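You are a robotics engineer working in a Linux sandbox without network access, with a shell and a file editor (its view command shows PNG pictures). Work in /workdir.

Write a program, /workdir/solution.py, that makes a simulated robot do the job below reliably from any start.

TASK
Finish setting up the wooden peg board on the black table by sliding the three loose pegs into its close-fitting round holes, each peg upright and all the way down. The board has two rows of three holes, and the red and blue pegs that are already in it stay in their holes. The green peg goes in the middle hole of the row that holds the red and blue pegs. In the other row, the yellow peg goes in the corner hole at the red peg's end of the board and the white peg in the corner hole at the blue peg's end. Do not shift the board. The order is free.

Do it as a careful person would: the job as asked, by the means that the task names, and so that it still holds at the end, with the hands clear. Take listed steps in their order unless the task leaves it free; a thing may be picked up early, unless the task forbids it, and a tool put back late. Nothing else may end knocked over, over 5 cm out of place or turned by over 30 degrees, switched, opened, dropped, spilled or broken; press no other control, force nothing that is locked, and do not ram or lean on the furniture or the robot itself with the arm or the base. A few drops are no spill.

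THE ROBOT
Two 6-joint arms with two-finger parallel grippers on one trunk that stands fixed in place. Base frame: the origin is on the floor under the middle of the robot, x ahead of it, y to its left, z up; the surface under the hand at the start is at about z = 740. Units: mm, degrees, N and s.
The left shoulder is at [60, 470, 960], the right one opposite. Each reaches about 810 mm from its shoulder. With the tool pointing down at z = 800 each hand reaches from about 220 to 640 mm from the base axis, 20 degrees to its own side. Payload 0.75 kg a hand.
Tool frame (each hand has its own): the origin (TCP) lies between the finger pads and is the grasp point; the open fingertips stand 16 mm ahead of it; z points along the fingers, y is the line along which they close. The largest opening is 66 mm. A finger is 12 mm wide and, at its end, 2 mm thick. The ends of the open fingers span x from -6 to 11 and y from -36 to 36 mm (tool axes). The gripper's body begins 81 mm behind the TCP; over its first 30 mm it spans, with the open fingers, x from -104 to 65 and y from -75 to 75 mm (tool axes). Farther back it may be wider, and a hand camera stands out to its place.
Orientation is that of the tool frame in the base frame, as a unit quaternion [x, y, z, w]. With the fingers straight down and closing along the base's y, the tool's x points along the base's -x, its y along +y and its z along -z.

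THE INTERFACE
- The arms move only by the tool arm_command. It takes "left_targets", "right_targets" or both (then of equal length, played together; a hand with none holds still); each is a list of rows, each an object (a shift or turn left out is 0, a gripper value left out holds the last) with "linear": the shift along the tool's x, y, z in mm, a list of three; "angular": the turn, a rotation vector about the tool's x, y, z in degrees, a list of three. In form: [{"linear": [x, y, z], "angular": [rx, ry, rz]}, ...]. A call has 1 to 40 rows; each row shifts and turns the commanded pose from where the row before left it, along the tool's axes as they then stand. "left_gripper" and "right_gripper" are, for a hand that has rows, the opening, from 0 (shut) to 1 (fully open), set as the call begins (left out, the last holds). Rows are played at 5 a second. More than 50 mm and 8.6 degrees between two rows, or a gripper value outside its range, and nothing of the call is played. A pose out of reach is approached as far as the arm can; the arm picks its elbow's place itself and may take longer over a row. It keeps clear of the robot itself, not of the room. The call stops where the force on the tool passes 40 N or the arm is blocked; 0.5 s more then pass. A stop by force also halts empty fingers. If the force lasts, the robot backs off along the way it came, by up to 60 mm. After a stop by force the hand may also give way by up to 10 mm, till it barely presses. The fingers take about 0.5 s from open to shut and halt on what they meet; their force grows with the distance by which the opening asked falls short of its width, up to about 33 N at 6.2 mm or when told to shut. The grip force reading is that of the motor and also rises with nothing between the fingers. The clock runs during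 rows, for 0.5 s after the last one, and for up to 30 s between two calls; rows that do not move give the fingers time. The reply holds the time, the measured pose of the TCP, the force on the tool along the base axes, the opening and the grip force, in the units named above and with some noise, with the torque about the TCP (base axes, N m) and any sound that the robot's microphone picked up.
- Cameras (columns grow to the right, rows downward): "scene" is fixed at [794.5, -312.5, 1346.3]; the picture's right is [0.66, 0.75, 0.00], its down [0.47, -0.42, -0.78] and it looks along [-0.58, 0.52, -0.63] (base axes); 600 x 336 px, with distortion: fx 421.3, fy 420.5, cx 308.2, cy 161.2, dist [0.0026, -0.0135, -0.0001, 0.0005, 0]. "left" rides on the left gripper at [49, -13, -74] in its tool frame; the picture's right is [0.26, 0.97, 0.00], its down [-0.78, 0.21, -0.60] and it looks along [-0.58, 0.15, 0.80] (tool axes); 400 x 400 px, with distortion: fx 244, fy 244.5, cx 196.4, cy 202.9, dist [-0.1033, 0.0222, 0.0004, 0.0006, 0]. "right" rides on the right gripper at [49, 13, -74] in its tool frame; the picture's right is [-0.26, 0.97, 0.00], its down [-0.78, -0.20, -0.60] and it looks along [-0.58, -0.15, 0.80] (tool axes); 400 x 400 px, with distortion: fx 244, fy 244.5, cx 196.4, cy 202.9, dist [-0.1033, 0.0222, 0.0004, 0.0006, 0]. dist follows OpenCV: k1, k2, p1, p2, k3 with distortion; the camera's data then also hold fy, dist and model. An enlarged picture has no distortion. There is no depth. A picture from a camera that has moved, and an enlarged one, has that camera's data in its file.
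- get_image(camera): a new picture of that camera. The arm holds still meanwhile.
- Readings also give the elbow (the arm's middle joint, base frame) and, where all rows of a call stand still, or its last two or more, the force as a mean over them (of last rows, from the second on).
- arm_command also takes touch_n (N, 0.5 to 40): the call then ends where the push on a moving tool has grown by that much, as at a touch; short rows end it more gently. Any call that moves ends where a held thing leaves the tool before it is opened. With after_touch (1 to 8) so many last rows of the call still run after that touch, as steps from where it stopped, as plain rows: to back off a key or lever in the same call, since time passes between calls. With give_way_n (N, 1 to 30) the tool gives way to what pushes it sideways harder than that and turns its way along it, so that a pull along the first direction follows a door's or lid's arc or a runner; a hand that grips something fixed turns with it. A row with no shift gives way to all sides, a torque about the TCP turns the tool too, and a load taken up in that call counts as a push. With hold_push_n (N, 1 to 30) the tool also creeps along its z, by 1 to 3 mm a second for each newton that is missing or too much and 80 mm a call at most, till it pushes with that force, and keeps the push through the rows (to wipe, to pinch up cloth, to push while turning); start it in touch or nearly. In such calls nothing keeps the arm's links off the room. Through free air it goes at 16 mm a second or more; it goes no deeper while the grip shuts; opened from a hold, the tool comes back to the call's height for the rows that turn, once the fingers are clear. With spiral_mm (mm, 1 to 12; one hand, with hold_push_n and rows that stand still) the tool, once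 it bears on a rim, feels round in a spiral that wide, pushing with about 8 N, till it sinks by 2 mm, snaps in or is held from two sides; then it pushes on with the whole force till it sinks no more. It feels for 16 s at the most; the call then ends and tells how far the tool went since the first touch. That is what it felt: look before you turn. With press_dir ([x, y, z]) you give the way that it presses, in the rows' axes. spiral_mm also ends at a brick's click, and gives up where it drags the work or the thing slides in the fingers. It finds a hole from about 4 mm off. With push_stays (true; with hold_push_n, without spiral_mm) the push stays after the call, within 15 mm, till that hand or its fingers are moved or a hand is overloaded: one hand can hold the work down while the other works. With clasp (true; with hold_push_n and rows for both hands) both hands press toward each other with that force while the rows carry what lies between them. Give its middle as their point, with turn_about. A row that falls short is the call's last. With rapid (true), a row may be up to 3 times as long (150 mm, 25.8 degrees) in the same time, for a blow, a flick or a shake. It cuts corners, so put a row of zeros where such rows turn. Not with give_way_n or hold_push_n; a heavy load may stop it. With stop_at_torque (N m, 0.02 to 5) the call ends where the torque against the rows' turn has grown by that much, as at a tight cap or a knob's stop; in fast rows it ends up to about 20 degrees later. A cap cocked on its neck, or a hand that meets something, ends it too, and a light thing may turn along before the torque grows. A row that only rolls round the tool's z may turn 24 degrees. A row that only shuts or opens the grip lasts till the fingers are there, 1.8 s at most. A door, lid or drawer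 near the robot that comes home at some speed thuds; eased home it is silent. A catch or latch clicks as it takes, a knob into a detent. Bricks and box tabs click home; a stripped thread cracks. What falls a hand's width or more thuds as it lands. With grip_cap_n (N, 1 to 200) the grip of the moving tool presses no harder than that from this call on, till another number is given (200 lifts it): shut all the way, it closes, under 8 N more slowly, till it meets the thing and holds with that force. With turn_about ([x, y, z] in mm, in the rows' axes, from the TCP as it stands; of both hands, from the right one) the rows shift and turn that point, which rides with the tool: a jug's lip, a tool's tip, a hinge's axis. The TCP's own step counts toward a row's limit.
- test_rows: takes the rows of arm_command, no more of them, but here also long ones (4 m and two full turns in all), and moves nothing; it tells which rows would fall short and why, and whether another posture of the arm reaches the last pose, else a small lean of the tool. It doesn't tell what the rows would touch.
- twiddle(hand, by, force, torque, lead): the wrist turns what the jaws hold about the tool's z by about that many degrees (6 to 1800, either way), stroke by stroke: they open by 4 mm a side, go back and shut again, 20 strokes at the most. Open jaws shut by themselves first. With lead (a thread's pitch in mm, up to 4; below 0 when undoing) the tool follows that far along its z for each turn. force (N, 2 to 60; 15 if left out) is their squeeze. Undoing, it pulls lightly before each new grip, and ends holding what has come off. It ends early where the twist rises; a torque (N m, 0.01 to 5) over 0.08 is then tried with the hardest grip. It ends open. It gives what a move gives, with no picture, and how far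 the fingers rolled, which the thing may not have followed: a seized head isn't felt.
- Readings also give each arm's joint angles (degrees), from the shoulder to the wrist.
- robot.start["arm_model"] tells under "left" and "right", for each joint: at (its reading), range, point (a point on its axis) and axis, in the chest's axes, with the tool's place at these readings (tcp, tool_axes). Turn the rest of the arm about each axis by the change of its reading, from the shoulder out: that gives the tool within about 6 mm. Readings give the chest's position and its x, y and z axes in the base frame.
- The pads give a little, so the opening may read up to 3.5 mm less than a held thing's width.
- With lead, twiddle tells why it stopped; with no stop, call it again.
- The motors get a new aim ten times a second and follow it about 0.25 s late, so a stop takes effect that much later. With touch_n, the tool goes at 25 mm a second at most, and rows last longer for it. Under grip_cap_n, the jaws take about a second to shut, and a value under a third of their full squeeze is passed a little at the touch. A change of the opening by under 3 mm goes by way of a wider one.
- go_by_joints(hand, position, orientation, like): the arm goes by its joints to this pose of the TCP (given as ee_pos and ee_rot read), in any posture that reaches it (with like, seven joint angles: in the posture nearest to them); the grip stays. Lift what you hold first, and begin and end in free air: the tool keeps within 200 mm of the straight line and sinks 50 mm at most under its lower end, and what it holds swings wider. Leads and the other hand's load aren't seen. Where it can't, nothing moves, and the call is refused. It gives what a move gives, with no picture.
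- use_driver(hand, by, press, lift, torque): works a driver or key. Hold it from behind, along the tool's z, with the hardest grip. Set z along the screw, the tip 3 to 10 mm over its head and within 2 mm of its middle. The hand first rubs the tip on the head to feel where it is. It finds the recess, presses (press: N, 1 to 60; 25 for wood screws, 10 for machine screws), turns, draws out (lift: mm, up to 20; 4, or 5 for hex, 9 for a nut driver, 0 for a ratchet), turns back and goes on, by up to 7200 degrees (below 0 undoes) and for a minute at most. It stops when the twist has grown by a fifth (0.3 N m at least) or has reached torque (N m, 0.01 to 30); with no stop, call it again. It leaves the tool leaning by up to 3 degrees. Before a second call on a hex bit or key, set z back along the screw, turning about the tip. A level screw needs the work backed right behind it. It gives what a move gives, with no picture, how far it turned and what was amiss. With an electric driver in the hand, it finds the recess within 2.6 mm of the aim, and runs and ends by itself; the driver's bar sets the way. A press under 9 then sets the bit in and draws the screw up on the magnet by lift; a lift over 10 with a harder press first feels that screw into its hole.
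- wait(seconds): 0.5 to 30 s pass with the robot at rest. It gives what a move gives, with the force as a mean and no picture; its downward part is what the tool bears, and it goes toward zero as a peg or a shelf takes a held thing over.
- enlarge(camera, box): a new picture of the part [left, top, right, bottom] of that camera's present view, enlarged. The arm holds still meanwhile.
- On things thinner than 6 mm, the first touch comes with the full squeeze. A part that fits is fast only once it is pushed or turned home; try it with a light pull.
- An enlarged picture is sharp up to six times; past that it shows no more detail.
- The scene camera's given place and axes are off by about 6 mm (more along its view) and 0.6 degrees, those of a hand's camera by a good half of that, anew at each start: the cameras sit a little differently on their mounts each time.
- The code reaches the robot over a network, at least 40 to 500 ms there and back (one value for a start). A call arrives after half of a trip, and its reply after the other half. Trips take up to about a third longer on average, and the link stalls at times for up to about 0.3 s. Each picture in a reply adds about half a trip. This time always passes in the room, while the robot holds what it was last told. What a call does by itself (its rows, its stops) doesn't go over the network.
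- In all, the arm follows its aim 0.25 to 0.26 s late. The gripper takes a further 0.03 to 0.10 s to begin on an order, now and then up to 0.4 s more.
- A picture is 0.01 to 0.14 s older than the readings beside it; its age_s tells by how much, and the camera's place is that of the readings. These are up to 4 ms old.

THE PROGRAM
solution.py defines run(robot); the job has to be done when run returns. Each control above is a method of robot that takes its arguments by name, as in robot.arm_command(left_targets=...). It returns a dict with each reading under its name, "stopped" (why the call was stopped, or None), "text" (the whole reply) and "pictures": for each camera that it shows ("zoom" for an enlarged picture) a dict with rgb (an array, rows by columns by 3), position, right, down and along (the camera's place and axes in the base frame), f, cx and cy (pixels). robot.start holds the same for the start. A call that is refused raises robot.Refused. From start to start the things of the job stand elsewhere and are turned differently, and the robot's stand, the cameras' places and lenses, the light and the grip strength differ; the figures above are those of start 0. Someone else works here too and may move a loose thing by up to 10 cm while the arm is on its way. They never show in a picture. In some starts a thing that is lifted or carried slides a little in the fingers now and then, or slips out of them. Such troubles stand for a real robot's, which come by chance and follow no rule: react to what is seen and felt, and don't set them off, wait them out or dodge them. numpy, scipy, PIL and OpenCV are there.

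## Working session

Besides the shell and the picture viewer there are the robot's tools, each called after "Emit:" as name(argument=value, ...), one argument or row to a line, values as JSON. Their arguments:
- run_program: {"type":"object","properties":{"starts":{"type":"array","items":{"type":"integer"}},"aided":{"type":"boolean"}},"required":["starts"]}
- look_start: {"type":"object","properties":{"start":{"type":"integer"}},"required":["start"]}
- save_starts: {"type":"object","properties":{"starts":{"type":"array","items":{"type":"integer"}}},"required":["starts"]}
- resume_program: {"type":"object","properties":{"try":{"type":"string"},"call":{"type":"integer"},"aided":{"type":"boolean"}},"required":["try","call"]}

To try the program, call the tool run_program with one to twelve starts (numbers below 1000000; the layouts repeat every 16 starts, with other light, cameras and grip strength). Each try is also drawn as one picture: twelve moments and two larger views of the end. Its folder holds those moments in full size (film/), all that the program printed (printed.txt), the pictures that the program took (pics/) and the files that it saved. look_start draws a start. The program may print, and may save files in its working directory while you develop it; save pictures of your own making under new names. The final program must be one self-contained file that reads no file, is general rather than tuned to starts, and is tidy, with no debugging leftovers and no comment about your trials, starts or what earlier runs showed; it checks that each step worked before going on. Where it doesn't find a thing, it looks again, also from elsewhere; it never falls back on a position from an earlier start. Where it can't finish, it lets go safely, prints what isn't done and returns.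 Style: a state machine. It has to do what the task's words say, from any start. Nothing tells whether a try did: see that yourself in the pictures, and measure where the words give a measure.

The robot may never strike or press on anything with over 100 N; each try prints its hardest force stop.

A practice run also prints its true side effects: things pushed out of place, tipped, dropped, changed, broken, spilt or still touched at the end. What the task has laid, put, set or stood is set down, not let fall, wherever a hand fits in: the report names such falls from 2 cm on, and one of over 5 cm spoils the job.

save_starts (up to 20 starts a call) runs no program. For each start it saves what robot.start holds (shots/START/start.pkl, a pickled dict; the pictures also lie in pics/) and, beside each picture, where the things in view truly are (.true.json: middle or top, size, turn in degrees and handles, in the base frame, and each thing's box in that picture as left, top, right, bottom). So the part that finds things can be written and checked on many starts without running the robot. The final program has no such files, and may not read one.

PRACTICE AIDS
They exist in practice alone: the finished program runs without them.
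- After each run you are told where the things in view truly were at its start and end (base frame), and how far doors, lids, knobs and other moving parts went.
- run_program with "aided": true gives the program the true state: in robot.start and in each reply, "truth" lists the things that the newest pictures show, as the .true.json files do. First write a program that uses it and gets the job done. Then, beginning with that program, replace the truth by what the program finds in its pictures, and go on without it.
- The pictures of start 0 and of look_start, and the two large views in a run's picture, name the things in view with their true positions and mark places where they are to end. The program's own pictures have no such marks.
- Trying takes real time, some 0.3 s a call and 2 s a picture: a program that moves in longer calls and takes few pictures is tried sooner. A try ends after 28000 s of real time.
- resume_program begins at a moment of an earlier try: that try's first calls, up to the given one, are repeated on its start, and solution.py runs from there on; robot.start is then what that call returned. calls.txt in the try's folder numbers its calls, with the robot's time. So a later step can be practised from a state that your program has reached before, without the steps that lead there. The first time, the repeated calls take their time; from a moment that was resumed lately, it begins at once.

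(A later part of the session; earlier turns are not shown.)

View /workdir/dev/b.png

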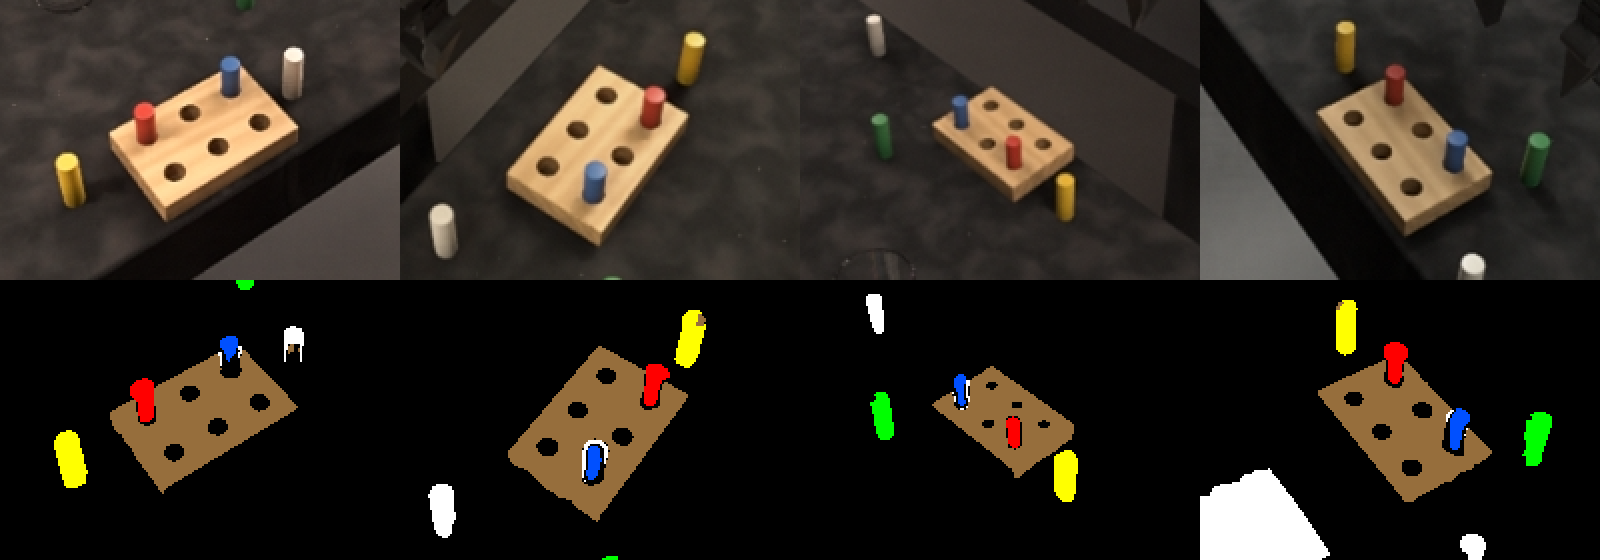

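```bash
cd /workdir && ls -la . src dev runs && cat src/0_head.py
```

```text
.:
total 36
drwxr-xr-x  8 agent agent 4096 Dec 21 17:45 .
drwxr-xr-x 22 root  root  4096 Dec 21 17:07 ..
drwxr-xr-x  2 agent agent 4096 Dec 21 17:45 dev
drwxr-xr-x  2 agent agent 4096 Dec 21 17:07 pics
drwxr-xr-x  4 agent agent 4096 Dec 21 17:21 runs
drwxr-xr-x 38 agent agent 4096 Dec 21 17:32 shots
-rw-r--r--  1 agent agent 2996 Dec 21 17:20 solution.py
drwxr-xr-x  2 agent agent 4096 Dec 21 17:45 src
drwxr-xr-x  3 agent agent 4096 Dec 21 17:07 start0

dev:
total 7520
drwxr-xr-x 2 agent agent    4096 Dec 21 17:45 .
drwxr-xr-x 8 agent agent    4096 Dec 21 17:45 ..
-rw-r--r-- 1 agent agent     872 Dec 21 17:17 an1.py
-rw-r--r-- 1 agent agent    1603 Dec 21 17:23 an2.py
-rw-r--r-- 1 agent agent     691 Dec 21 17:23 an3.py
-rw-r--r-- 1 agent agent  460142 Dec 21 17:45 b.png
-rw-r--r-- 1 agent agent     966 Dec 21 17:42 col.py
-rw-r--r-- 1 agent agent    1137 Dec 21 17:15 exp1.py
-rw-r--r-- 1 agent agent     751 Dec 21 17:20 exp2.py
-rw-r--r-- 1 agent agent    2245 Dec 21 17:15 exp_base.py
-rw-r--r-- 1 agent agent    1064 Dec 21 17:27 fing0.py
-rw-r--r-- 1 agent agent    4218 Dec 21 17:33 fing1.py
-rw-r--r-- 1 agent agent    5329 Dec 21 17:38 fing2.py
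-rw-r--r-- 1 agent agent 3115904 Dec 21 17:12 hands.png
-rw-r--r-- 1 agent agent    1287 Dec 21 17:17 kin.py
-rw-r--r-- 1 agent agent     255 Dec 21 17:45 lib.py
-rw-r--r-- 1 agent agent 2087461 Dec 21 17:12 scenes0.png
-rw-r--r-- 1 agent agent 1953290 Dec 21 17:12 scenes1.png
-rw-r--r-- 1 agent agent     829 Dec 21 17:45 t_mask.py
-rw-r--r-- 1 agent agent    1050 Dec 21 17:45 t_scene.py
-rw-r--r-- 1 agent agent    2493 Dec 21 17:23 vis0.py

runs:
total 16
drwxr-xr-x 4 agent agent 4096 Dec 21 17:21 .
drwxr-xr-x 8 agent agent 4096 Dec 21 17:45 ..
drwxr-xr-x 4 agent agent 4096 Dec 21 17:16 002_start0
drwxr-xr-x 4 agent agent 4096 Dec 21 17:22 003_start0

src:
total 36
drwxr-xr-x 2 agent agent  4096 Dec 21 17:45 .
drwxr-xr-x 8 agent agent  4096 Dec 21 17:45 ..
-rw-r--r-- 1 agent agent  4944 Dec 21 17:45 0_head.py
-rw-r--r-- 1 agent agent 17179 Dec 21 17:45 1_vision.py
"""Slide the green, yellow and white pegs into their holes in the peg board.

The scene camera gives a rough map. The hand cameras then fit the outlines of peg and board, which
shows where the hand truly is, and the arm closes the rest with small joint steps. Job is the state
machine. Lengths are in mm, angles in degrees, poses are 4 x 4 matrices.
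"""
import itertools

import cv2
import numpy as np
from numpy.linalg import inv, norm
from scipy.spatial.transform import Rotation

UP = np.array([0.0, 0.0, 1.0])
TABLE_Z = 740.0

# A peg's frame lies in the middle of its foot, z along the peg.
PEG_RADIUS, PEG_LENGTH, PEG_CHAMFER = 9.5, 60.0, 0.7

# The board's frame lies in the middle of its top, x toward the row of the red and blue pegs.
BOARD_HALF, BOARD_HEIGHT, BOARD_BEVEL = np.array([50.0, 75.0]), 26.0, 1.0
HOLE_RADIUS, HOLE_DEPTH, HOLE_PITCH = 10.4, 20.0, 48.0
HOLE_OF = {"red": (1, 1), "green": (1, 0), "blue": (1, -1),
           "yellow": (-1, 1), "spare": (-1, 0), "white": (-1, -1)}
FIXED, LOOSE = ("red", "blue"), ("green", "white", "yellow")

# A finger in the tool frame, y counted outward from its pad: the corners of the edges that the hand
# camera sees, those edges (from, to, samples), and the corners of its bulk.
FINGER_CORNERS = np.array([[7.8, 0.7, 18.0], [-1.6, -0.1, 15.9], [-20.4, 5.2, -34.3], [13.4, 15.1, -11.6],
                           [1.8, 1.8, -2.1], [-17.9, 7.4, -55.2], [4.8, 2.8, -14.5]])
FINGER_EDGES = ((1, 2, 32), (0, 1, 8), (0, 3, 32), (4, 5, 24), (4, 6, 16))
FINGER_BULK = np.array([[7.8, 0.7, 18.0], [-1.6, -0.1, 15.9], [-30.0, 7.5, -60.0], [20.0, 32.0, -45.0],
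                        [24.0, 4.0, -45.0], [-30.0, 38.0, -60.0]])
PINCH = np.array([2.0, 0.0, 8.0])
FULL_OPENING = 66.0


# ---------------------------------------------------------------- geometry

def unit(v):
    return v / norm(v, axis=-1, keepdims=True)


def pose(rotation=None, position=(0, 0, 0)):
    result = np.eye(4)
    if rotation is not None:
        result[:3, :3] = rotation
    result[:3, 3] = position
    return result


def shifted(frame, by):
    return pose(position=by) @ frame


def apply(frame, points):
    return points @ frame[:3, :3].T + frame[:3, 3]


def turn(vector):
    return Rotation.from_rotvec(vector, degrees=True).as_matrix()


def turn_vector(rotation):
    return Rotation.from_matrix(rotation).as_rotvec(degrees=True)


def turn_onto(a, b):
    """The smallest rotation that takes direction a to direction b."""
    return Rotation.align_vectors([b], [a])[0].as_matrix()


def angle_between(a, b):
    return np.degrees(np.arccos(np.clip(unit(a) @ unit(b), -1, 1)))


def heading(degrees):
    return np.array([np.cos(np.radians(degrees)), np.sin(np.radians(degrees)), 0.0])


def bearing(vector):
    return np.degrees(np.arctan2(vector[1], vector[0]))


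def ring(radius, count, z=0.0):
    return np.array([radius * heading(a) + z * UP for a in np.arange(count) * 360 / count])


def grid(*axes):
    return np.stack(np.meshgrid(*axes, indexing="ij"), -1).reshape(-1, len(axes))


def span(reach, step):
    return np.arange(-reach, reach + step / 2, step)


def tool_rotation(azimuth, lean):
    """Fingers down and leaning toward the azimuth, closing across it, the hand camera behind them."""
    z = np.sin(np.radians(lean)) * heading(azimuth) - np.cos(np.radians(lean)) * UP
    y = heading(azimuth + 90)
    return np.column_stack([np.cross(y, z), y, z])


def placing(rotation, point, at):
    """The pose of that rotation which brings one of its points to a place."""
    return pose(rotation, at - rotation @ point)


def peg_body(start=0.0):
    slim = PEG_RADIUS - PEG_CHAMFER
    return np.vstack([ring(slim, 48, start), ring(PEG_RADIUS, 48, start + PEG_CHAMFER),
                      ring(PEG_RADIUS, 48, PEG_LENGTH - PEG_CHAMFER), ring(slim, 48, PEG_LENGTH)])


PEG, SEATED_PEG = peg_body(), peg_body(HOLE_DEPTH)
PEG_MIDDLE = UP * PEG_LENGTH / 2
BOARD = grid([-1, 1], [-1, 1], [-1, 0]) * [*BOARD_HALF, BOARD_HEIGHT]


class Board:
    """The board's pose, and the side (+1 or -1 along its y) on which the red peg stands."""

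    def __init__(self, frame, red_side):
        self.frame, self.red_side = frame, red_side

    def moved(self, frame):
        return Board(frame, self.red_side)

    def hole(self, name):
        """The middle of a hole's rim, in the board's frame."""
        row, column = HOLE_OF[name]
        return HOLE_PITCH * np.array([row / 2, column * self.red_side, 0.0])

    def mouth(self, name):
        return apply(self.frame, self.hole(name))

    def seat(self, name):
        """The pose of a peg that is all the way down in that hole."""
        return self.frame @ pose(position=self.hole(name) - HOLE_DEPTH * UP)

    def distance(self, points):
        """How far points lie outside the board's outline."""
        local = np.abs(apply(inv(self.frame), points)[..., :2])
        return norm(np.maximum(local - BOARD_HALF, 0), axis=-1)
```

```bash
cd /workdir && cat src/1_vision.py
```

```text
# ---------------------------------------------------------------- vision

class View:
    """A picture with its camera. A hand's view also has its tool pose and the fingers' opening."""

    def __init__(self, picture):
        self.rgb = picture["rgb"]
        self.smooth = cv2.GaussianBlur(self.rgb.astype(np.float32), (0, 0), 0.7)
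        self.size = np.array(self.rgb.shape[1::-1])
        self.focal = np.array([picture["f"], picture.get("fy", picture["f"])], float)
        self.centre = np.array([picture["cx"], picture["cy"]], float)
        self.distortion = np.array(picture.get("dist", np.zeros(5)), float)
        axes = np.column_stack([picture["right"], picture["down"], picture["along"]])
        self.camera = pose(Rotation.from_matrix(axes).as_matrix(), picture["position"])
        self.tool, self.opening = None, None
        self.masks = self._colour_masks()

    def _colour_masks(self):
        hue, saturation, value = cv2.split(cv2.cvtColor(self.smooth, cv2.COLOR_RGB2HSV))
        yellowness = (self.smooth[..., 1] - self.smooth[..., 2]) / np.maximum(value, 1)
        dull = (saturation < 0.25) & (value < 130)
        table = np.median(self.smooth[dull], axis=0) + 1 if dull.any() else np.full(3, 50.0)
        balanced = cv2.cvtColor((self.smooth / table).astype(np.float32), cv2.COLOR_RGB2HSV)[..., 1]
        grey = np.minimum(saturation, balanced)
        lit = value > 30
        yellow = lit & (hue > 36) & (hue < 70) & (yellowness > 0.37)
        timber = lit & (hue > 18) & (hue < 64) & (grey > 0.17) & ~yellow
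        glow = np.percentile(value[timber], 80) if timber.any() else 255
        return {"red": lit & ((hue < 14) | (hue > 345)) & (saturation > 0.35),
                "green": lit & (hue > 90) & (hue < 165) & (saturation > 0.27),
                "blue": lit & (hue > 195) & (hue < 240) & (saturation > 0.3),
                "yellow": yellow,
                "white": (grey < 0.15) & (value > 1.7 * table.max()),
                "wood": timber & (value > 0.6 * glow)}

    def project(self, points):
        local = apply(inv(self.camera), points)
        depth = np.maximum(local[..., 2], 1.0)
        x, y = local[..., 0] / depth, local[..., 1] / depth
        k1, k2, p1, p2, k3 = self.distortion
        r = np.minimum(x * x + y * y, 2.5)
        gain = 1 + r * (k1 + r * (k2 + r * k3))
        bent = np.stack([x * gain + 2 * p1 * x * y + p2 * (r + 2 * x * x),
                         y * gain + 2 * p2 * x * y + p1 * (r + 2 * y * y)], -1)
        return bent * self.focal + self.centre

    def point_at(self, pixel, z):
        """Where the ray through a pixel meets the level z, or None."""
        plain = ((pixel - self.centre) / self.focal).reshape(1, 1, 2)
        ray = self.camera[:3, :3] @ [*cv2.undistortPoints(plain, np.eye(3), self.distortion).ravel(), 1]
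        if ray[2] > -0.15:
            return None
        return self.camera[:3, 3] + ray * (z - self.camera[2, 3]) / ray[2]

    def scale_at(self, point):
        """Pixels per mm."""
        return self.focal[0] / max(apply(inv(self.camera), point)[2], 1.0)

    def contains(self, pixels):
        return np.all((pixels > 2) & (pixels < self.size - 3), axis=-1)

    def sample(self, image, pixels):
        pixels = np.atleast_2d(pixels.astype(np.float32))
        flat = pixels.ndim == 2
        values = cv2.remap(image.astype(np.float32, copy=False), pixels[None] if flat else pixels, None,
                           cv2.INTER_LINEAR, borderMode=cv2.BORDER_REPLICATE)
        return values[0] if flat else values

    def normals(self, points, tangents):
        """The pixels of points on a curve, and the curve's normals there."""
        pixels = self.project(points)
        along = unit(self.project(points + 0.1 * unit(tangents)) - pixels)
        return pixels, along[:, ::-1] * [1, -1]

    def outline(self, corners, spacing):
        """Points and tangents on the outline of a convex body, about `spacing` pixels apart."""
        local = apply(inv(self.camera), corners)
        flat = local[:, :2] / np.maximum(local[:, 2:], 1.0) * self.focal
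        loop = cv2.convexHull(flat.astype(np.float32), returnPoints=False).ravel()
        loop = np.append(loop, loop[0])
        run = np.append(0, np.cumsum(norm(np.diff(flat[loop], axis=0), axis=1)))
        at = np.linspace(0, run[-1], int(np.clip(run[-1] / spacing, 12, 400)), endpoint=False)
        side = np.searchsorted(run, at, side="right") - 1
        tangents = corners[loop[side + 1]] - corners[loop[side]]
        share = (at - run[side]) / (run[side + 1] - run[side])
        return corners[loop[side]] + share[:, None] * tangents, tangents

    def cover(self, bodies, margin=0):
        """The pixels that convex bodies cover."""
        mask = np.zeros(self.rgb.shape[:2], np.uint8)
        for corners in bodies:
            polygon = np.clip(self.project(self.outline(corners, 3)[0]), -2000, 2000)
            cv2.fillPoly(mask, [np.round(polygon * 8).astype(np.int32)], 1, shift=3)
        return cv2.dilate(mask, np.ones((2 * margin + 1,) * 2, np.uint8)) > 0

    def finger_parts(self, corners):
        """Finger corners, placed on both fingers."""
        if self.tool is None:
            return []
        return [apply(self.tool, (corners + [0, self.opening / 2, 0]) * [1, side, 1]) for side in (1, -1)]

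    def hidden(self, bodies=(), margin=3):
        return self.cover([*self.finger_parts(FINGER_BULK), *bodies], margin)


def find_mount_error(view):
    """How far the hand camera sits from its stated place (tool axes), judged by the fingers' edges."""
    points, tangents = [], []
    for corners in view.finger_parts(FINGER_CORNERS):
        for a, b, count in FINGER_EDGES:
            share = (np.arange(count)[:, None] + 0.5) / count
            points.append(corners[a] + share * (corners[b] - corners[a]))
            tangents.append(np.tile(corners[b] - corners[a], (count, 1)))
    points = np.vstack(points)
    normals = view.normals(points, np.vstack(tangents))[1]
    shade = np.log(view.smooth.mean(axis=2) + 10)
    slope = np.dstack([cv2.Sobel(shade, -1, 1, 0), cv2.Sobel(shade, -1, 0, 1)]) / 8

    def scores(errors):
        pixels = view.project(points - errors[:, None])
        contrast = (view.sample(slope, pixels) * normals).sum(-1) * view.contains(pixels)
        return np.abs(np.clip(contrast, -0.03, 0.03).reshape(len(errors), -1, 8).mean(2)).mean(1)

    best = np.zeros(3)
    for reach, step in ((9.0, 0.6), (0.8, 0.2)):
        across = span(reach, step)
        errors = best + grid(across, across, span(1.7 * reach, 2.5 * step)) @ view.camera[:3, :3].T
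        best = errors[np.concatenate([scores(part) for part in np.array_split(errors, 20)]).argmax()]
    return view.tool[:3, :3].T @ best


def find_pegs(view, colour, level=TABLE_Z, seated=False):
    """Patches of a colour that have a peg's size and shape: (match, pose) for each way that a peg could
    stand or lie on that level, the best first."""
    mask = cv2.morphologyEx(view.masks[colour].astype(np.uint8), cv2.MORPH_CLOSE, np.ones((3, 3), np.uint8))
    count, labels, stats, centres = cv2.connectedComponentsWithStats(mask)
    visible = ~view.hidden(margin=0)
    if seated:
        body, postures = SEATED_PEG, [(np.eye(3), PEG_LENGTH / 2 - HOLE_DEPTH)]
    else:
        body, postures = PEG, [(np.eye(3), PEG_LENGTH / 2)]
        postures += [(turn_onto(UP, heading(a)), PEG_RADIUS) for a in range(0, 180, 15)]
    found = []
    for label in range(1, count):
        rough = view.point_at(centres[label], level + PEG_RADIUS)
        if rough is None or not 150 < stats[label, cv2.CC_STAT_AREA] / view.scale_at(rough) ** 2 < 4000:
            continue
        patch, fits = labels == label, []
        for rotation, height in postures:
            aim = centres[label]
            for _ in range(2):
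                middle = view.point_at(aim, level + height)
                if middle is None:
                    break
                frame = placing(rotation, PEG_MIDDLE, middle)
                shape = view.cover([apply(frame, body)]) & visible
                if not shape.any():
                    break
                aim = aim + centres[label] - np.argwhere(shape).mean(0)[::-1]
            else:
                fits.append(((shape & patch).sum() / (shape | patch).sum(), frame))
        found += [fit for fit in fits if fit[0] > 0.5]
    return sorted(found, key=lambda fit: -fit[0])


def steepest(profiles, offsets):
    """Where each profile peaks, finer than its samples, and how high."""
    rows = np.arange(len(profiles))
    top = np.clip(profiles.argmax(1), 1, profiles.shape[1] - 2)
    before, peak, after = (profiles[rows, top + k] for k in (-1, 0, 1))
    rest = np.clip(0.5 * (before - after) / np.minimum(before - 2 * peak + after, -1e-6), -1, 1)
    return offsets[top] + rest * (offsets[1] - offsets[0]), peak


def edge_profiles(view, image, pixels, normals, reach):
    """How the image changes along the normals, within `reach` of the pixels."""
    offsets = span(np.ceil(reach) + 0.5, 0.5)
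    values = view.sample(image, pixels[:, None] + offsets[:, None] * normals[:, None])
    return values[:, 2:] - values[:, :-2], offsets[1:-1]


def fit_pose(view, frame, points, normals, targets, weights, tolerance):
    """Move a frame till its points lie on the edges found. Returns it with the misses, in pixels."""
    local = apply(inv(frame), points)

    def stepped(step):
        return frame @ pose(turn(step[3:]), step[:3])

    def misses(step):
        return ((view.project(apply(stepped(step), local)) - targets) * normals).sum(1)

    for _ in range(3):
        miss = misses(np.zeros(6))
        slopes = np.column_stack([(misses(0.01 * axis) - miss) / 0.01 for axis in np.eye(6)])
        trust = weights / (1 + (miss / tolerance) ** 2) ** 2
        damping = 0.02 * tolerance ** 2 * np.eye(6)
        frame = stepped(-np.linalg.solve(slopes.T @ (slopes * trust[:, None]) + damping, slopes.T @ (trust * miss)))
    return frame, misses(np.zeros(6))


def fit_peg(view, colour, frame, others=(), reach=6.0):
    """Refine a peg's pose on its outline, from up to `reach` mm off. Returns it with the share of the
    outline that agrees."""
    hidden = view.hidden(others)
    mask = cv2.GaussianBlur(view.masks[colour].astype(np.float32), (0, 0), 1.0)
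    scale = view.scale_at(apply(frame, PEG_MIDDLE))
    agreement = 0.0
    for search in [reach * scale * k for k in (1, 1, 0.6, 0.4, 0.25)] + [3, 2, 2]:
        search = max(search, 2)
        points, tangents = view.outline(apply(frame, PEG), 2)
        pixels, normals = view.normals(points, tangents)
        shown = view.contains(pixels) & (view.sample(hidden, pixels) < 0.5)
        if shown.mean() < 0.3:
            return frame, 0.0
        points, pixels, normals = points[shown], pixels[shown], normals[shown]
        if search > 3:
            change, offsets = edge_profiles(view, mask, pixels, normals, search)
            offset, strength = steepest(-change, offsets)
            clear = strength > 0.15
        else:
            change, offsets = edge_profiles(view, view.smooth, pixels, normals, search)
            offset, strength = steepest(norm(change, axis=2), offsets)
            clear = strength > 6
        targets = pixels + offset[:, None] * normals
        frame, miss = fit_pose(view, frame, points, normals, targets, 1.0 * clear, max(search / 2.5, 0.7))
        inside = view.sample(mask, pixels - 3 * normals) > 0.4
        agreement = np.mean(clear & inside & (np.abs(miss) < 1.0))
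    return frame, agreement


def standing_bodies(board, filled):
    return [apply(board.seat(name), SEATED_PEG) for name in filled]


def match_board(view, board, filled, others=(), reach=36.0):
    """Shift and turn the board till its colours match the picture. Returns it with the match (at most 1)."""
    holes = np.array([board.hole(name) for name in HOLE_OF])
    top = grid(span(45, 9), span(70, 10), [0.0])
    top = top[norm(top[:, None] - holes, axis=2).min(1) > HOLE_RADIUS + 3]
    spot = np.vstack([np.zeros(3), ring(6, 9)])
    pits = np.vstack([board.hole(name) + spot for name in HOLE_OF if name not in filled])
    border = np.vstack([grid([-55, 55], span(70, 7), [0, -BOARD_HEIGHT]),
                        grid(span(49, 7), [-80, 80], [0, -BOARD_HEIGHT])])
    around = view.project(apply(board.frame, border))
    border = border[view.sample(view.cover([apply(board.frame, BOARD)], 1), around) < 0.5]
    hidden = view.hidden(others)
    behind_pegs = view.cover(standing_bodies(board, filled), 1)
    wood = np.where(hidden, 0, 2.0 * view.masks["wood"] - 1).astype(np.float32)
    tests = []
    for points, image in ((top, wood), (pits, -2 * wood), (border, -wood)):
        tests.append((points[view.sample(behind_pegs, view.project(apply(board.frame, points))) < 0.5], image))
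    for name in FIXED:
        tests.append((board.hole(name) + grid([0], [0], np.arange(8, 40, 4)), 3.0 * view.masks[name]))
    tests = [(points, image.astype(np.float32)) for points, image in tests if len(points)]

    def scores(frame, shifts):
        total, possible = 0.0, 0.0
        for points, image in tests:
            pixels = view.project(apply(frame, points) + shifts[:, None])
            shown = view.contains(pixels) * (1 - view.sample(hidden, pixels))
            total = total + (view.sample(image, pixels) * shown).sum(1)
            possible = possible + shown.sum(1) * np.abs(image).max()
        return total, possible

    frame, match = board.frame, 0.0
    for extent, step, rise, yaw in ((reach, 4.0, 8.0, 6.0), (4.5, 1.5, 3.0, 2.0)):
        shifts = grid(span(extent, step), span(extent, step), span(rise, rise))
        trials = []
        for angle in span(yaw, yaw):
            turned = frame @ pose(turn(angle * UP))
            total, possible = scores(turned, shifts)
            quality = total / (possible + 40)
            trials.append((quality.max(), shifted(turned, shifts[quality.argmax()])))
        match, frame = max(trials, key=lambda trial: trial[0])
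    return board.moved(frame), match


def find_board(view, filled):
    """The board anywhere in the picture, by way of its red and blue pegs, or None."""
    level = TABLE_Z + BOARD_HEIGHT
    reds, blues = (find_pegs(view, colour, level, seated=True)[:3] for colour in FIXED)
    best, best_match = None, 0.45
    for (_, red), (_, blue), side in itertools.product(reds, blues, (1, -1)):
        row = red[:3, 3] - blue[:3, 3]
        if abs(norm(row) - 2 * HOLE_PITCH) > 20:
            continue
        rotation = turn((bearing(side * row) - 90) * UP)
        middle = (red[:3, 3] + blue[:3, 3]) / 2 + HOLE_DEPTH * UP
        guess = Board(placing(rotation, np.array([HOLE_PITCH / 2, 0, 0]), middle), side)
        board, match = match_board(view, guess, filled, reach=8.0)
        if match > best_match:
            best, best_match = board, match
    if best is None:
        return None
    centre = view.point_at(view.project(best.frame[:3, 3]), level)
    return best.moved(pose(best.frame[:3, :3], centre))


def fit_board(view, board, filled, others=(), reach=4.0):
    """Refine the board's pose on the rims of its open holes and on its top edges. Returns it with the
    share of the rims that agrees."""
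    circle = ring(1, 48)
    open_holes = [board.hole(name) for name in HOLE_OF if name not in filled]
    points = [hole + HOLE_RADIUS * circle for hole in open_holes]
    tangents = [np.cross(UP, circle)] * len(open_holes)
    on_rim = len(open_holes) * len(circle)
    eye = apply(inv(board.frame), view.camera[:3, 3])
    for outward in ring(1, 4):
        along = np.cross(outward, UP)
        distance, length = np.abs(outward[:2]) @ BOARD_HALF, np.abs(along[:2]) @ BOARD_HALF
        if eye @ outward < distance - 5:
            points.append(outward * distance - BOARD_BEVEL * UP + span(length - 6, 3)[:, None] * along)
            tangents.append(np.tile(along, (len(points[-1]), 1)))
    points, tangents = np.vstack(points), np.vstack(tangents)
    rim = np.arange(len(points)) < on_rim
    brightness = view.smooth[..., :2].mean(axis=2)
    frame, agreement = board.frame, 0.0
    scale = min(view.scale_at(frame[:3, 3]), view.focal[0] / 100)
    for search in [reach * scale * k for k in (1, 1, 0.6, 0.35)] + [2, 2]:
        search = max(search, 2)
        placed = apply(frame, points)
        pixels, normals = view.normals(placed, tangents @ frame[:3, :3].T)
        hidden = view.hidden([*standing_bodies(board.moved(frame), filled), *others], int(search / 2) + 3)
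        shown = view.contains(pixels) & (view.sample(hidden, pixels) < 0.5)
        if (shown & rim).sum() < 30:
            return board, 0.0
        change, offsets = edge_profiles(view, brightness, pixels, normals, search)
        offset, strength = steepest(-change, offsets)
        weights = shown * (strength > 6) * np.where(rim, 1.0, 0.4)
        targets = pixels + offset[:, None] * normals
        frame, miss = fit_pose(view, frame, placed, normals, targets, weights, max(search / 2.5, 0.7))
        agreement = np.mean(((weights > 0) & (np.abs(miss) < 1.0))[shown & rim])
    return board.moved(frame), agreement
```

```bash
cd /workdir && cat dev/kin.py dev/exp_base.py dev/lib.py dev/t_scene.py dev/t_mask.py
```

```text
import numpy as np
from scipy.spatial.transform import Rotation as Rot
J=[0,1,3,4,5,6]
class Kin:
    def __init__(s,start,h):
        m=start['arm_model'][h]; c=np.array(start['chest position'],float); A=np.array(start['chest axes'],float).T
        s.at=np.array(m['at'])[J]; s.pt=(np.array(m['point'])@A.T+c)[J]; ax=(np.array(m['axis'])@A.T)[J]; s.ax=ax/np.linalg.norm(ax,axis=1)[:,None]
        s.p0=A@np.array(m['tcp'])+c; s.R0=Rot.from_matrix(A@np.array(m['tool_axes']).T).as_matrix()
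    def fk(s,q,jac=False):
        R=np.eye(3);t=np.zeros(3);ax=[];pt=[]
        for i in range(6):
            ax.append(R@s.ax[i]);pt.append(R@s.pt[i]+t)
            Ri=Rot.from_rotvec(s.ax[i]*np.radians(q[i]-s.at[i])).as_matrix()
            t=R@(s.pt[i]-Ri@s.pt[i])+t;R=R@Ri
        p=R@s.p0+t;Rt=R@s.R0
        if not jac: return p,Rt
        ax=np.array(ax);pt=np.array(pt)
        return p,Rt,np.vstack([np.cross(ax,p-pt).T*np.pi/180,ax.T])
    def ik(s,p,R,q):
        q=np.array(q,float)
        for _ in range(40):
            pp,RR,Jc=s.fk(q,True)
            e=np.r_[p-pp,np.degrees(Rot.from_matrix(R@RR.T).as_rotvec())]
            if np.abs(e).max()<1e-4:break
            d=np.linalg.solve(Jc.T@Jc+1e-3*np.eye(6),Jc.T@e)
            q+=d*min(1,15/np.abs(d).max())
        return q
import numpy as np, pickle, time
from scipy.spatial.transform import Rotation as Rot
SH={'left':np.array([60,470,960.]),'right':np.array([60,-470,960.])}
def tool_rot(az,tilt):
    a,t=np.radians(az),np.radians(tilt)
    u=np.array([np.cos(a),np.sin(a),0]);e=np.array([0,0,1.])
    z=np.sin(t)*u-np.cos(t)*e; x=-np.cos(t)*u-np.sin(t)*e
    return np.column_stack([x,np.cross(z,x),z])
def azim(h,p):
    d=np.array(p)-SH[h]; return np.degrees(np.arctan2(d[1],d[0]))
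class E:
    def __init__(s,robot):
        s.r=robot; s.last=robot.start; s.log=[]
        s.cmd={h:s.pose(h) for h in SH}
    def pose(s,h):
        return np.array(s.last[h+'_ee_pos'],float),Rot.from_quat(s.last[h+'_ee_rot']).as_matrix()
    def rec(s,tag,rep):
        if 'left_ee_pos' in rep: s.last=rep
        s.log.append((tag,{k:v for k,v in rep.items()},{h:(s.cmd[h][0].copy(),s.cmd[h][1].copy()) for h in SH}))
        return rep
    def rows(s,h,p,R,step=30,astep=6):
        p0,R0=s.cmd[h]; rv=Rot.from_matrix(R0.T@R).as_rotvec()
        n=max(1,int(np.ceil(max(np.linalg.norm(p-p0)/step,np.degrees(np.linalg.norm(rv))/astep))))
        rows=[];Rc=R0
        for i in range(n):
            rows.append({'linear':(Rc.T@(p-p0)/n).tolist(),'angular':np.degrees(rv/n).tolist()})
            Rc=Rc@Rot.from_rotvec(rv/n).as_matrix()
        return rows
    def move(s,h,p,R=None,step=30,still=0,tag='move',quiet=False,**kw):
        p=np.array(p,float); R=s.cmd[h][1] if R is None else R
        rows=s.rows(h,p,R,step)+[{'linear':[0,0,0]}]*still
        s.cmd[h]=(p,R); t=time.time()
        rep=s.rec(tag,s.r.arm_command(**{h+'_targets':rows},**kw))
        if not quiet: s.show(h,tag)
        return rep
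    def show(s,h,tag):
        pm,Rm=s.pose(h); p,R=s.cmd[h]; rep=s.last
        print(tag,h,'t',rep['t'],'cmd',p.round(1),'meas',pm,'err',(pm-p).round(1),'rot',np.degrees(Rot.from_matrix(Rm@R.T).as_rotvec()).round(2),'F',rep[h+'_ft_force'],'w',rep[h+'_grip_width'],rep[h+'_grasp_force'],rep['stopped'],list(rep.get('pictures',{})))
    def pic(s,c,tag='pic'):
        return s.rec(tag,s.r.get_image(camera=c))
    def zoom(s,c,box,tag='zoom'):
        return s.rec(tag,s.r.enlarge(camera=c,box=box))
    def save(s):
        pickle.dump(s.log,open('log.pkl','wb'))
import os;os.environ['OMP_NUM_THREADS']='1';os.environ['OPENBLAS_NUM_THREADS']='1'
import glob,pickle,json,time,sys
exec(''.join(open(f).read() for f in sorted(glob.glob('/workdir/src/*.py'))))
np.set_printoptions(suppress=True,linewidth=200,precision=2)
exec(open('/workdir/dev/lib.py').read())
for s in sorted(int(x.split('/')[-1]) for x in glob.glob('/workdir/shots/*')):
    d=pickle.load(open(f'/workdir/shots/{s}/start.pkl','rb'));t0=time.time()
    th=json.load(open(f'/workdir/shots/{s}/pics/000_scene.true.json'))['things']
    pegs=np.array([t['centre'] for t in th if t['name']=='wooden peg']);B=np.array([t['centre'] for t in th if t['name']=='peg board'][0])
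    v=View(d['pictures']['scene']);b=find_board(v,FIXED)
    out=f'{s:2d} '+('NO BOARD' if b is None else f'b {(b.frame[:2,3]-B[:2]).round()} {bearing(b.frame[:3,0]):.0f} {b.red_side}')
    for c in LOOSE:
        f=find_pegs(v,c)
        if not f: out+=f' | {c} NONE';continue
        m=apply(f[0][1],PEG_MIDDLE);e=norm(pegs[:,:2]-m[:2],axis=1).min()
        far=[x[0] for x in f if norm(apply(x[1],PEG_MIDDLE)-m)>60];ly=[x[0] for x in f if x[1][2,2]<.5]
        out+=f' | {c[0]} {f[0][0]:.2f} e{e:.0f} {"up" if f[0][1][2,2]>.5 else "LY"} ly{max(ly,default=0):.2f} o{max(far,default=0):.2f}'
    print(out,f'{time.time()-t0:.1f}s')
exec(open('/workdir/dev/lib.py').read())
COL=dict(wood=(150,110,60),red=(255,0,0),green=(0,255,0),blue=(0,80,255),yellow=(255,255,0),white=(255,255,255))
ims=[]
for s in map(int,sys.argv[1:]):
    d=pickle.load(open(f'/workdir/shots/{s}/start.pkl','rb'));v=View(d['pictures']['scene'])
    th=json.load(open(f'/workdir/shots/{s}/pics/000_scene.true.json'))['things'];B=np.array([t['centre'] for t in th if t['name']=='peg board'][0])
    m=np.zeros_like(v.rgb)
    for c in COL:m[v.masks[c]]=COL[c]
    u,w=np.clip(v.project(B),[100,70],[500,266]).astype(int)
    ims.append(cv2.resize(np.vstack([x[w-70:w+70,u-100:u+100] for x in(v.rgb,m)]),None,fx=2,fy=2,interpolation=cv2.INTER_NEAREST))
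    print(s,[[round(f[0],2) for f in find_pegs(v,c,766,True)] for c in FIXED])
cv2.imwrite('/workdir/dev/b.png',np.hstack(ims)[...,::-1])
```

View /workdir/dev/scenes0.png

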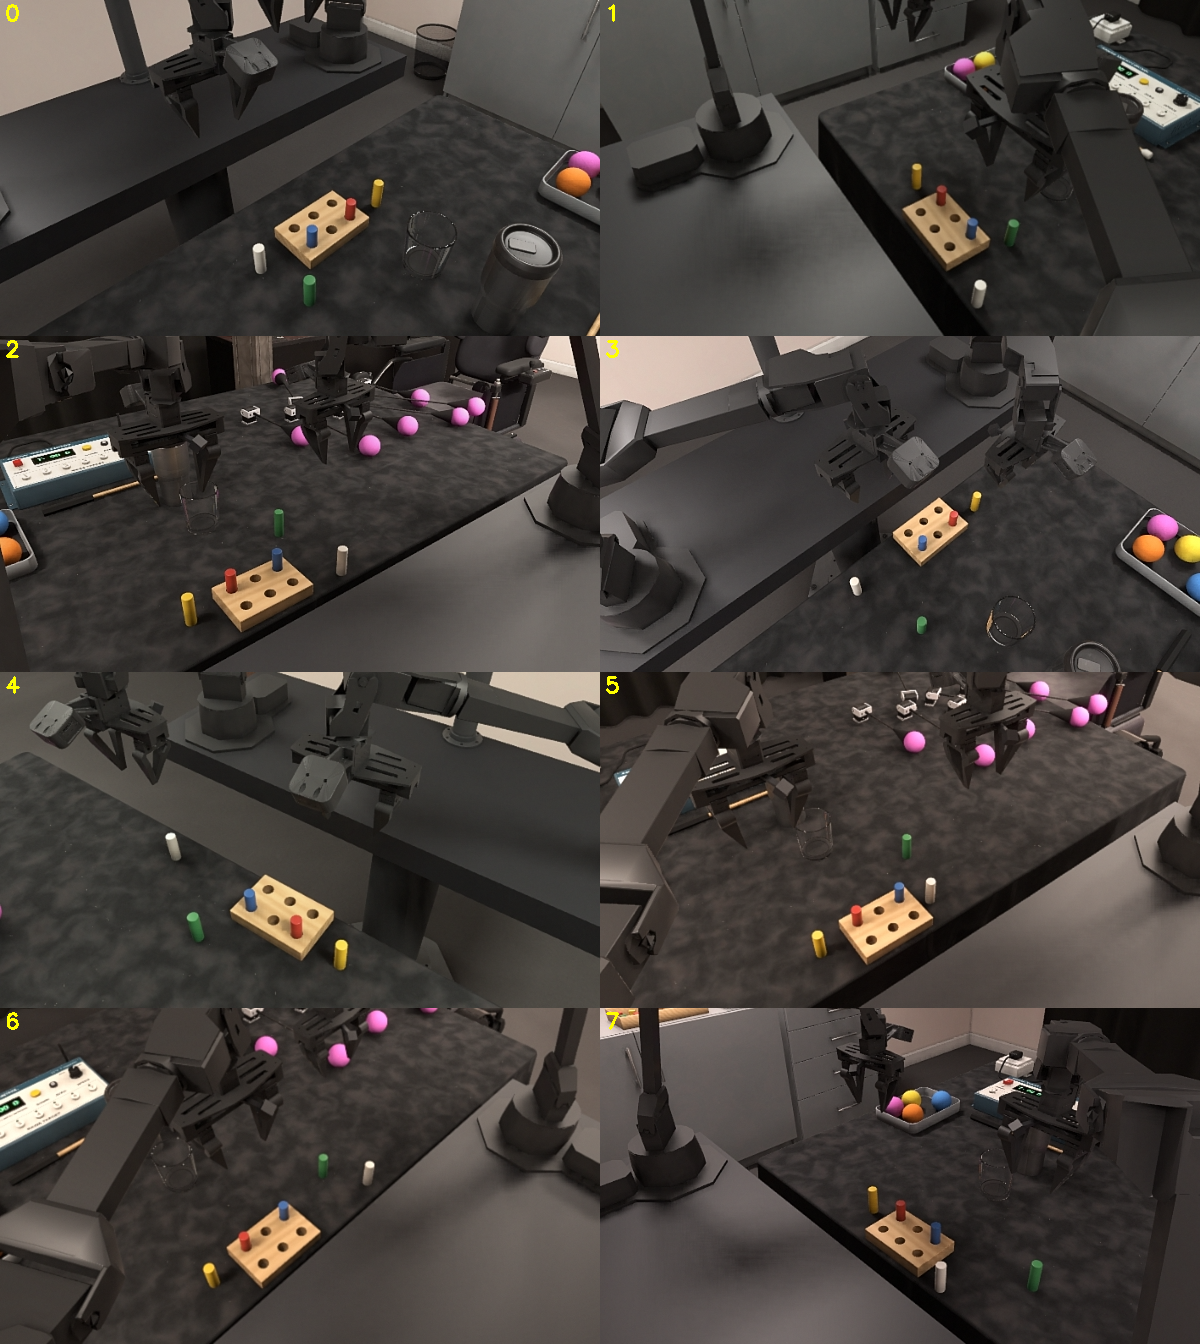

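```bash
cd /workdir && cat dev/exp1.py dev/exp2.py && ls runs/003_start0 runs/003_start0/pics | head -60 && python3 -c "
import json;d=json.load(open('shots/0/pics/000_scene.true.json'));print(d.keys());[print(t) for t in d['things'][:12]]"
```

```text
def run(robot):
    e=E(robot)
    r=e.move('left',[250,330,1000],tool_rot(-30,0)); print(r['text'])
    h='right'
    g=np.array([518,-67,790.]); R=tool_rot(azim(h,g),25)
    e.move(h,g+[0,0,110],R,still=2)
    r=e.pic(h,'peg110'); print(r['text'], r.keys())
    e.move(h,g+[0,0,50],R,still=2); e.pic(h,'peg50')
    r=e.zoom(h,[100,0,300,200],'peg50z'); print(r['text'], {k:(v if k!='rgb' else v.shape) for k,v in r['pictures']['zoom'].items()})
    r=e.zoom(h,[0,0,400,400],'peg50z2'); print({k:(v if k!='rgb' else v.shape) for k,v in r['pictures']['zoom'].items()})
    r=e.zoom('scene',[200,100,450,336],'scenez'); print({k:(v if k!='rgb' else v.shape) for k,v in r['pictures']['zoom'].items()})
    e.move(h,g+[0,0,110],R)
    g=np.array([448,50,850.]); R=tool_rot(azim(h,g),25)
    e.move(h,g+[0,0,50],R,still=2); e.pic(h,'hole100')
    e.move(h,g,R,still=2,right_gripper=0.3); e.pic(h,'hole50'); e.pic('scene','hole50s')
    p=g.copy()
    for ax in range(3):
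        for d in [1]*6+[-1]*12+[1]*6:
            p[ax]+=d
            e.move(h,p,tag=f'step{ax}')
    e.rec('wait',robot.wait(seconds=3)); e.show(h,'wait')
    e.save()
def run(robot):
    e=E(robot)
    tr={}
    for t in robot.start['truth']:
        print(t)
    e.move('left',[250,330,1000],tool_rot(-30,0))
    h='right'
    g=np.array([400,2,850.]); R=tool_rot(azim(h,g),15)
    e.move(h,g+[0,0,100],R,still=2); e.pic(h,'a')
    e.move(h,g+[0,0,0],R,still=2); e.pic(h,'b')
    e.zoom(h,[100,0,300,200],'bz'); e.zoom(h,[140,20,220,100],'bzz')
    # slow zigzags, a picture at each end
    p=g.copy(); u=np.array([np.cos(np.radians(azim(h,g))),np.sin(np.radians(azim(h,g))),0]); v=np.cross([0,0,1],u)
    for name,d in [('v',v*2),('u',u*2),('z',np.array([0,0,8.]))]:
        for sgn in [1,1,1,1,-1,-1,-1,-1,-1,-1,1,1]:
            p=p+sgn*d
            e.move(h,p,tag=name,still=1); e.pic(h,name+'pic')
    e.save()
runs/003_start0:
calls.txt
film
film.png
log.pkl
pics
printed.txt
solution.py

runs/003_start0/pics:
000_left.json
000_left.png
000_right.json
000_right.png
000_scene.json
000_scene.png
004_right.json
004_right.png
006_right.json
006_right.png
007_zoom.json
007_zoom.png
008_zoom.json
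008_zoom.png
010_right.json
010_right.png
013_right.json
013_right.png
015_right.json
015_right.png
017_right.json
017_right.png
019_right.json
019_right.png
022_right.json
022_right.png
024_right.json
024_right.png
026_right.json
026_right.png
028_right.json
028_right.png
031_right.json
031_right.png
033_right.json
033_right.png
035_right.json
035_right.png
037_right.json
037_right.png
040_right.json
040_right.png
042_right.json
042_right.png
044_right.json
044_right.png
046_right.json
046_right.png
049_right.json
049_right.png
dict_keys(['time_s', 'things'])
{'name': 'wooden peg', 'centre': [518.0, -67.0, 770.0], 'size': [19.0, 19.0, 60.0], 'yaw': -159.0, 'tilt': 0, 'foot_top_z': [740.0, 800.0], 'box': [303, 275, 316, 307]}
{'name': 'back middle hole', 'top': [448.0, 50.0, 746.0], 'size': [21.0, 21.0], 'yaw': -90.0}
{'name': 'wooden peg', 'centre': [444.0, 180.0, 770.0], 'size': [19.0, 19.0, 60.0], 'yaw': -90.0, 'tilt': 0, 'foot_top_z': [740.0, 800.0], 'box': [371, 179, 384, 207]}
{'name': 'front left hole', 'top': [400.0, 98.0, 746.0], 'size': [21.0, 21.0], 'yaw': -90.0}
{'name': 'wooden peg', 'centre': [416.0, -88.0, 770.0], 'size': [19.0, 19.0, 60.0], 'yaw': 5.0, 'tilt': 0, 'foot_top_z': [740.0, 800.0], 'box': [253, 243, 266, 274]}
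{'name': 'front right hole', 'top': [400.0, 2.0, 746.0], 'size': [21.0, 21.0], 'yaw': -90.0}
{'name': 'wooden peg', 'centre': [448.0, 2.0, 776.0], 'size': [19.0, 19.0, 60.0], 'yaw': -90.0, 'tilt': 0, 'foot_top_z': [746.0, 806.0], 'box': [306, 224, 318, 248]}
{'name': 'peg board', 'centre': [424.0, 50.0, 753.0], 'size': [150.0, 100.0, 26.0], 'yaw': -90.0, 'tilt': 0, 'foot_top_z': [740.0, 766.0], 'box': [274, 190, 369, 269]}
{'name': 'wooden peg', 'centre': [448.0, 98.0, 776.0], 'size': [19.0, 19.0, 60.0], 'yaw': -90.0, 'tilt': 0, 'foot_top_z': [746.0, 806.0], 'box': [345, 198, 356, 221]}
{'name': 'tumbler', 'centre': [595.0, 130.0, 786.0], 'size': [80.0, 78.0, 92.0], 'yaw': -90.0, 'tilt': 0, 'foot_top_z': [740.0, 832.0], 'box': [402, 211, 457, 280]}
```

```bash
cd /workdir && python3 -c "
import cv2,numpy as np,glob
fs=['runs/003_start0/pics/004_right.png','runs/003_start0/pics/006_right.png']+sorted(glob.glob('runs/002_start0/pics/*_right.png'))[1:5]
print(fs)
ims=[cv2.imread(f) for f in fs]
cv2.imwrite('dev/b.png',np.vstack([np.hstack(ims[:3]),np.hstack(ims[3:6])]))"
```

```text
['runs/003_start0/pics/004_right.png', 'runs/003_start0/pics/006_right.png', 'runs/002_start0/pics/004_right.png', 'runs/002_start0/pics/006_right.png', 'runs/002_start0/pics/013_right.png', 'runs/002_start0/pics/015_right.png']
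```

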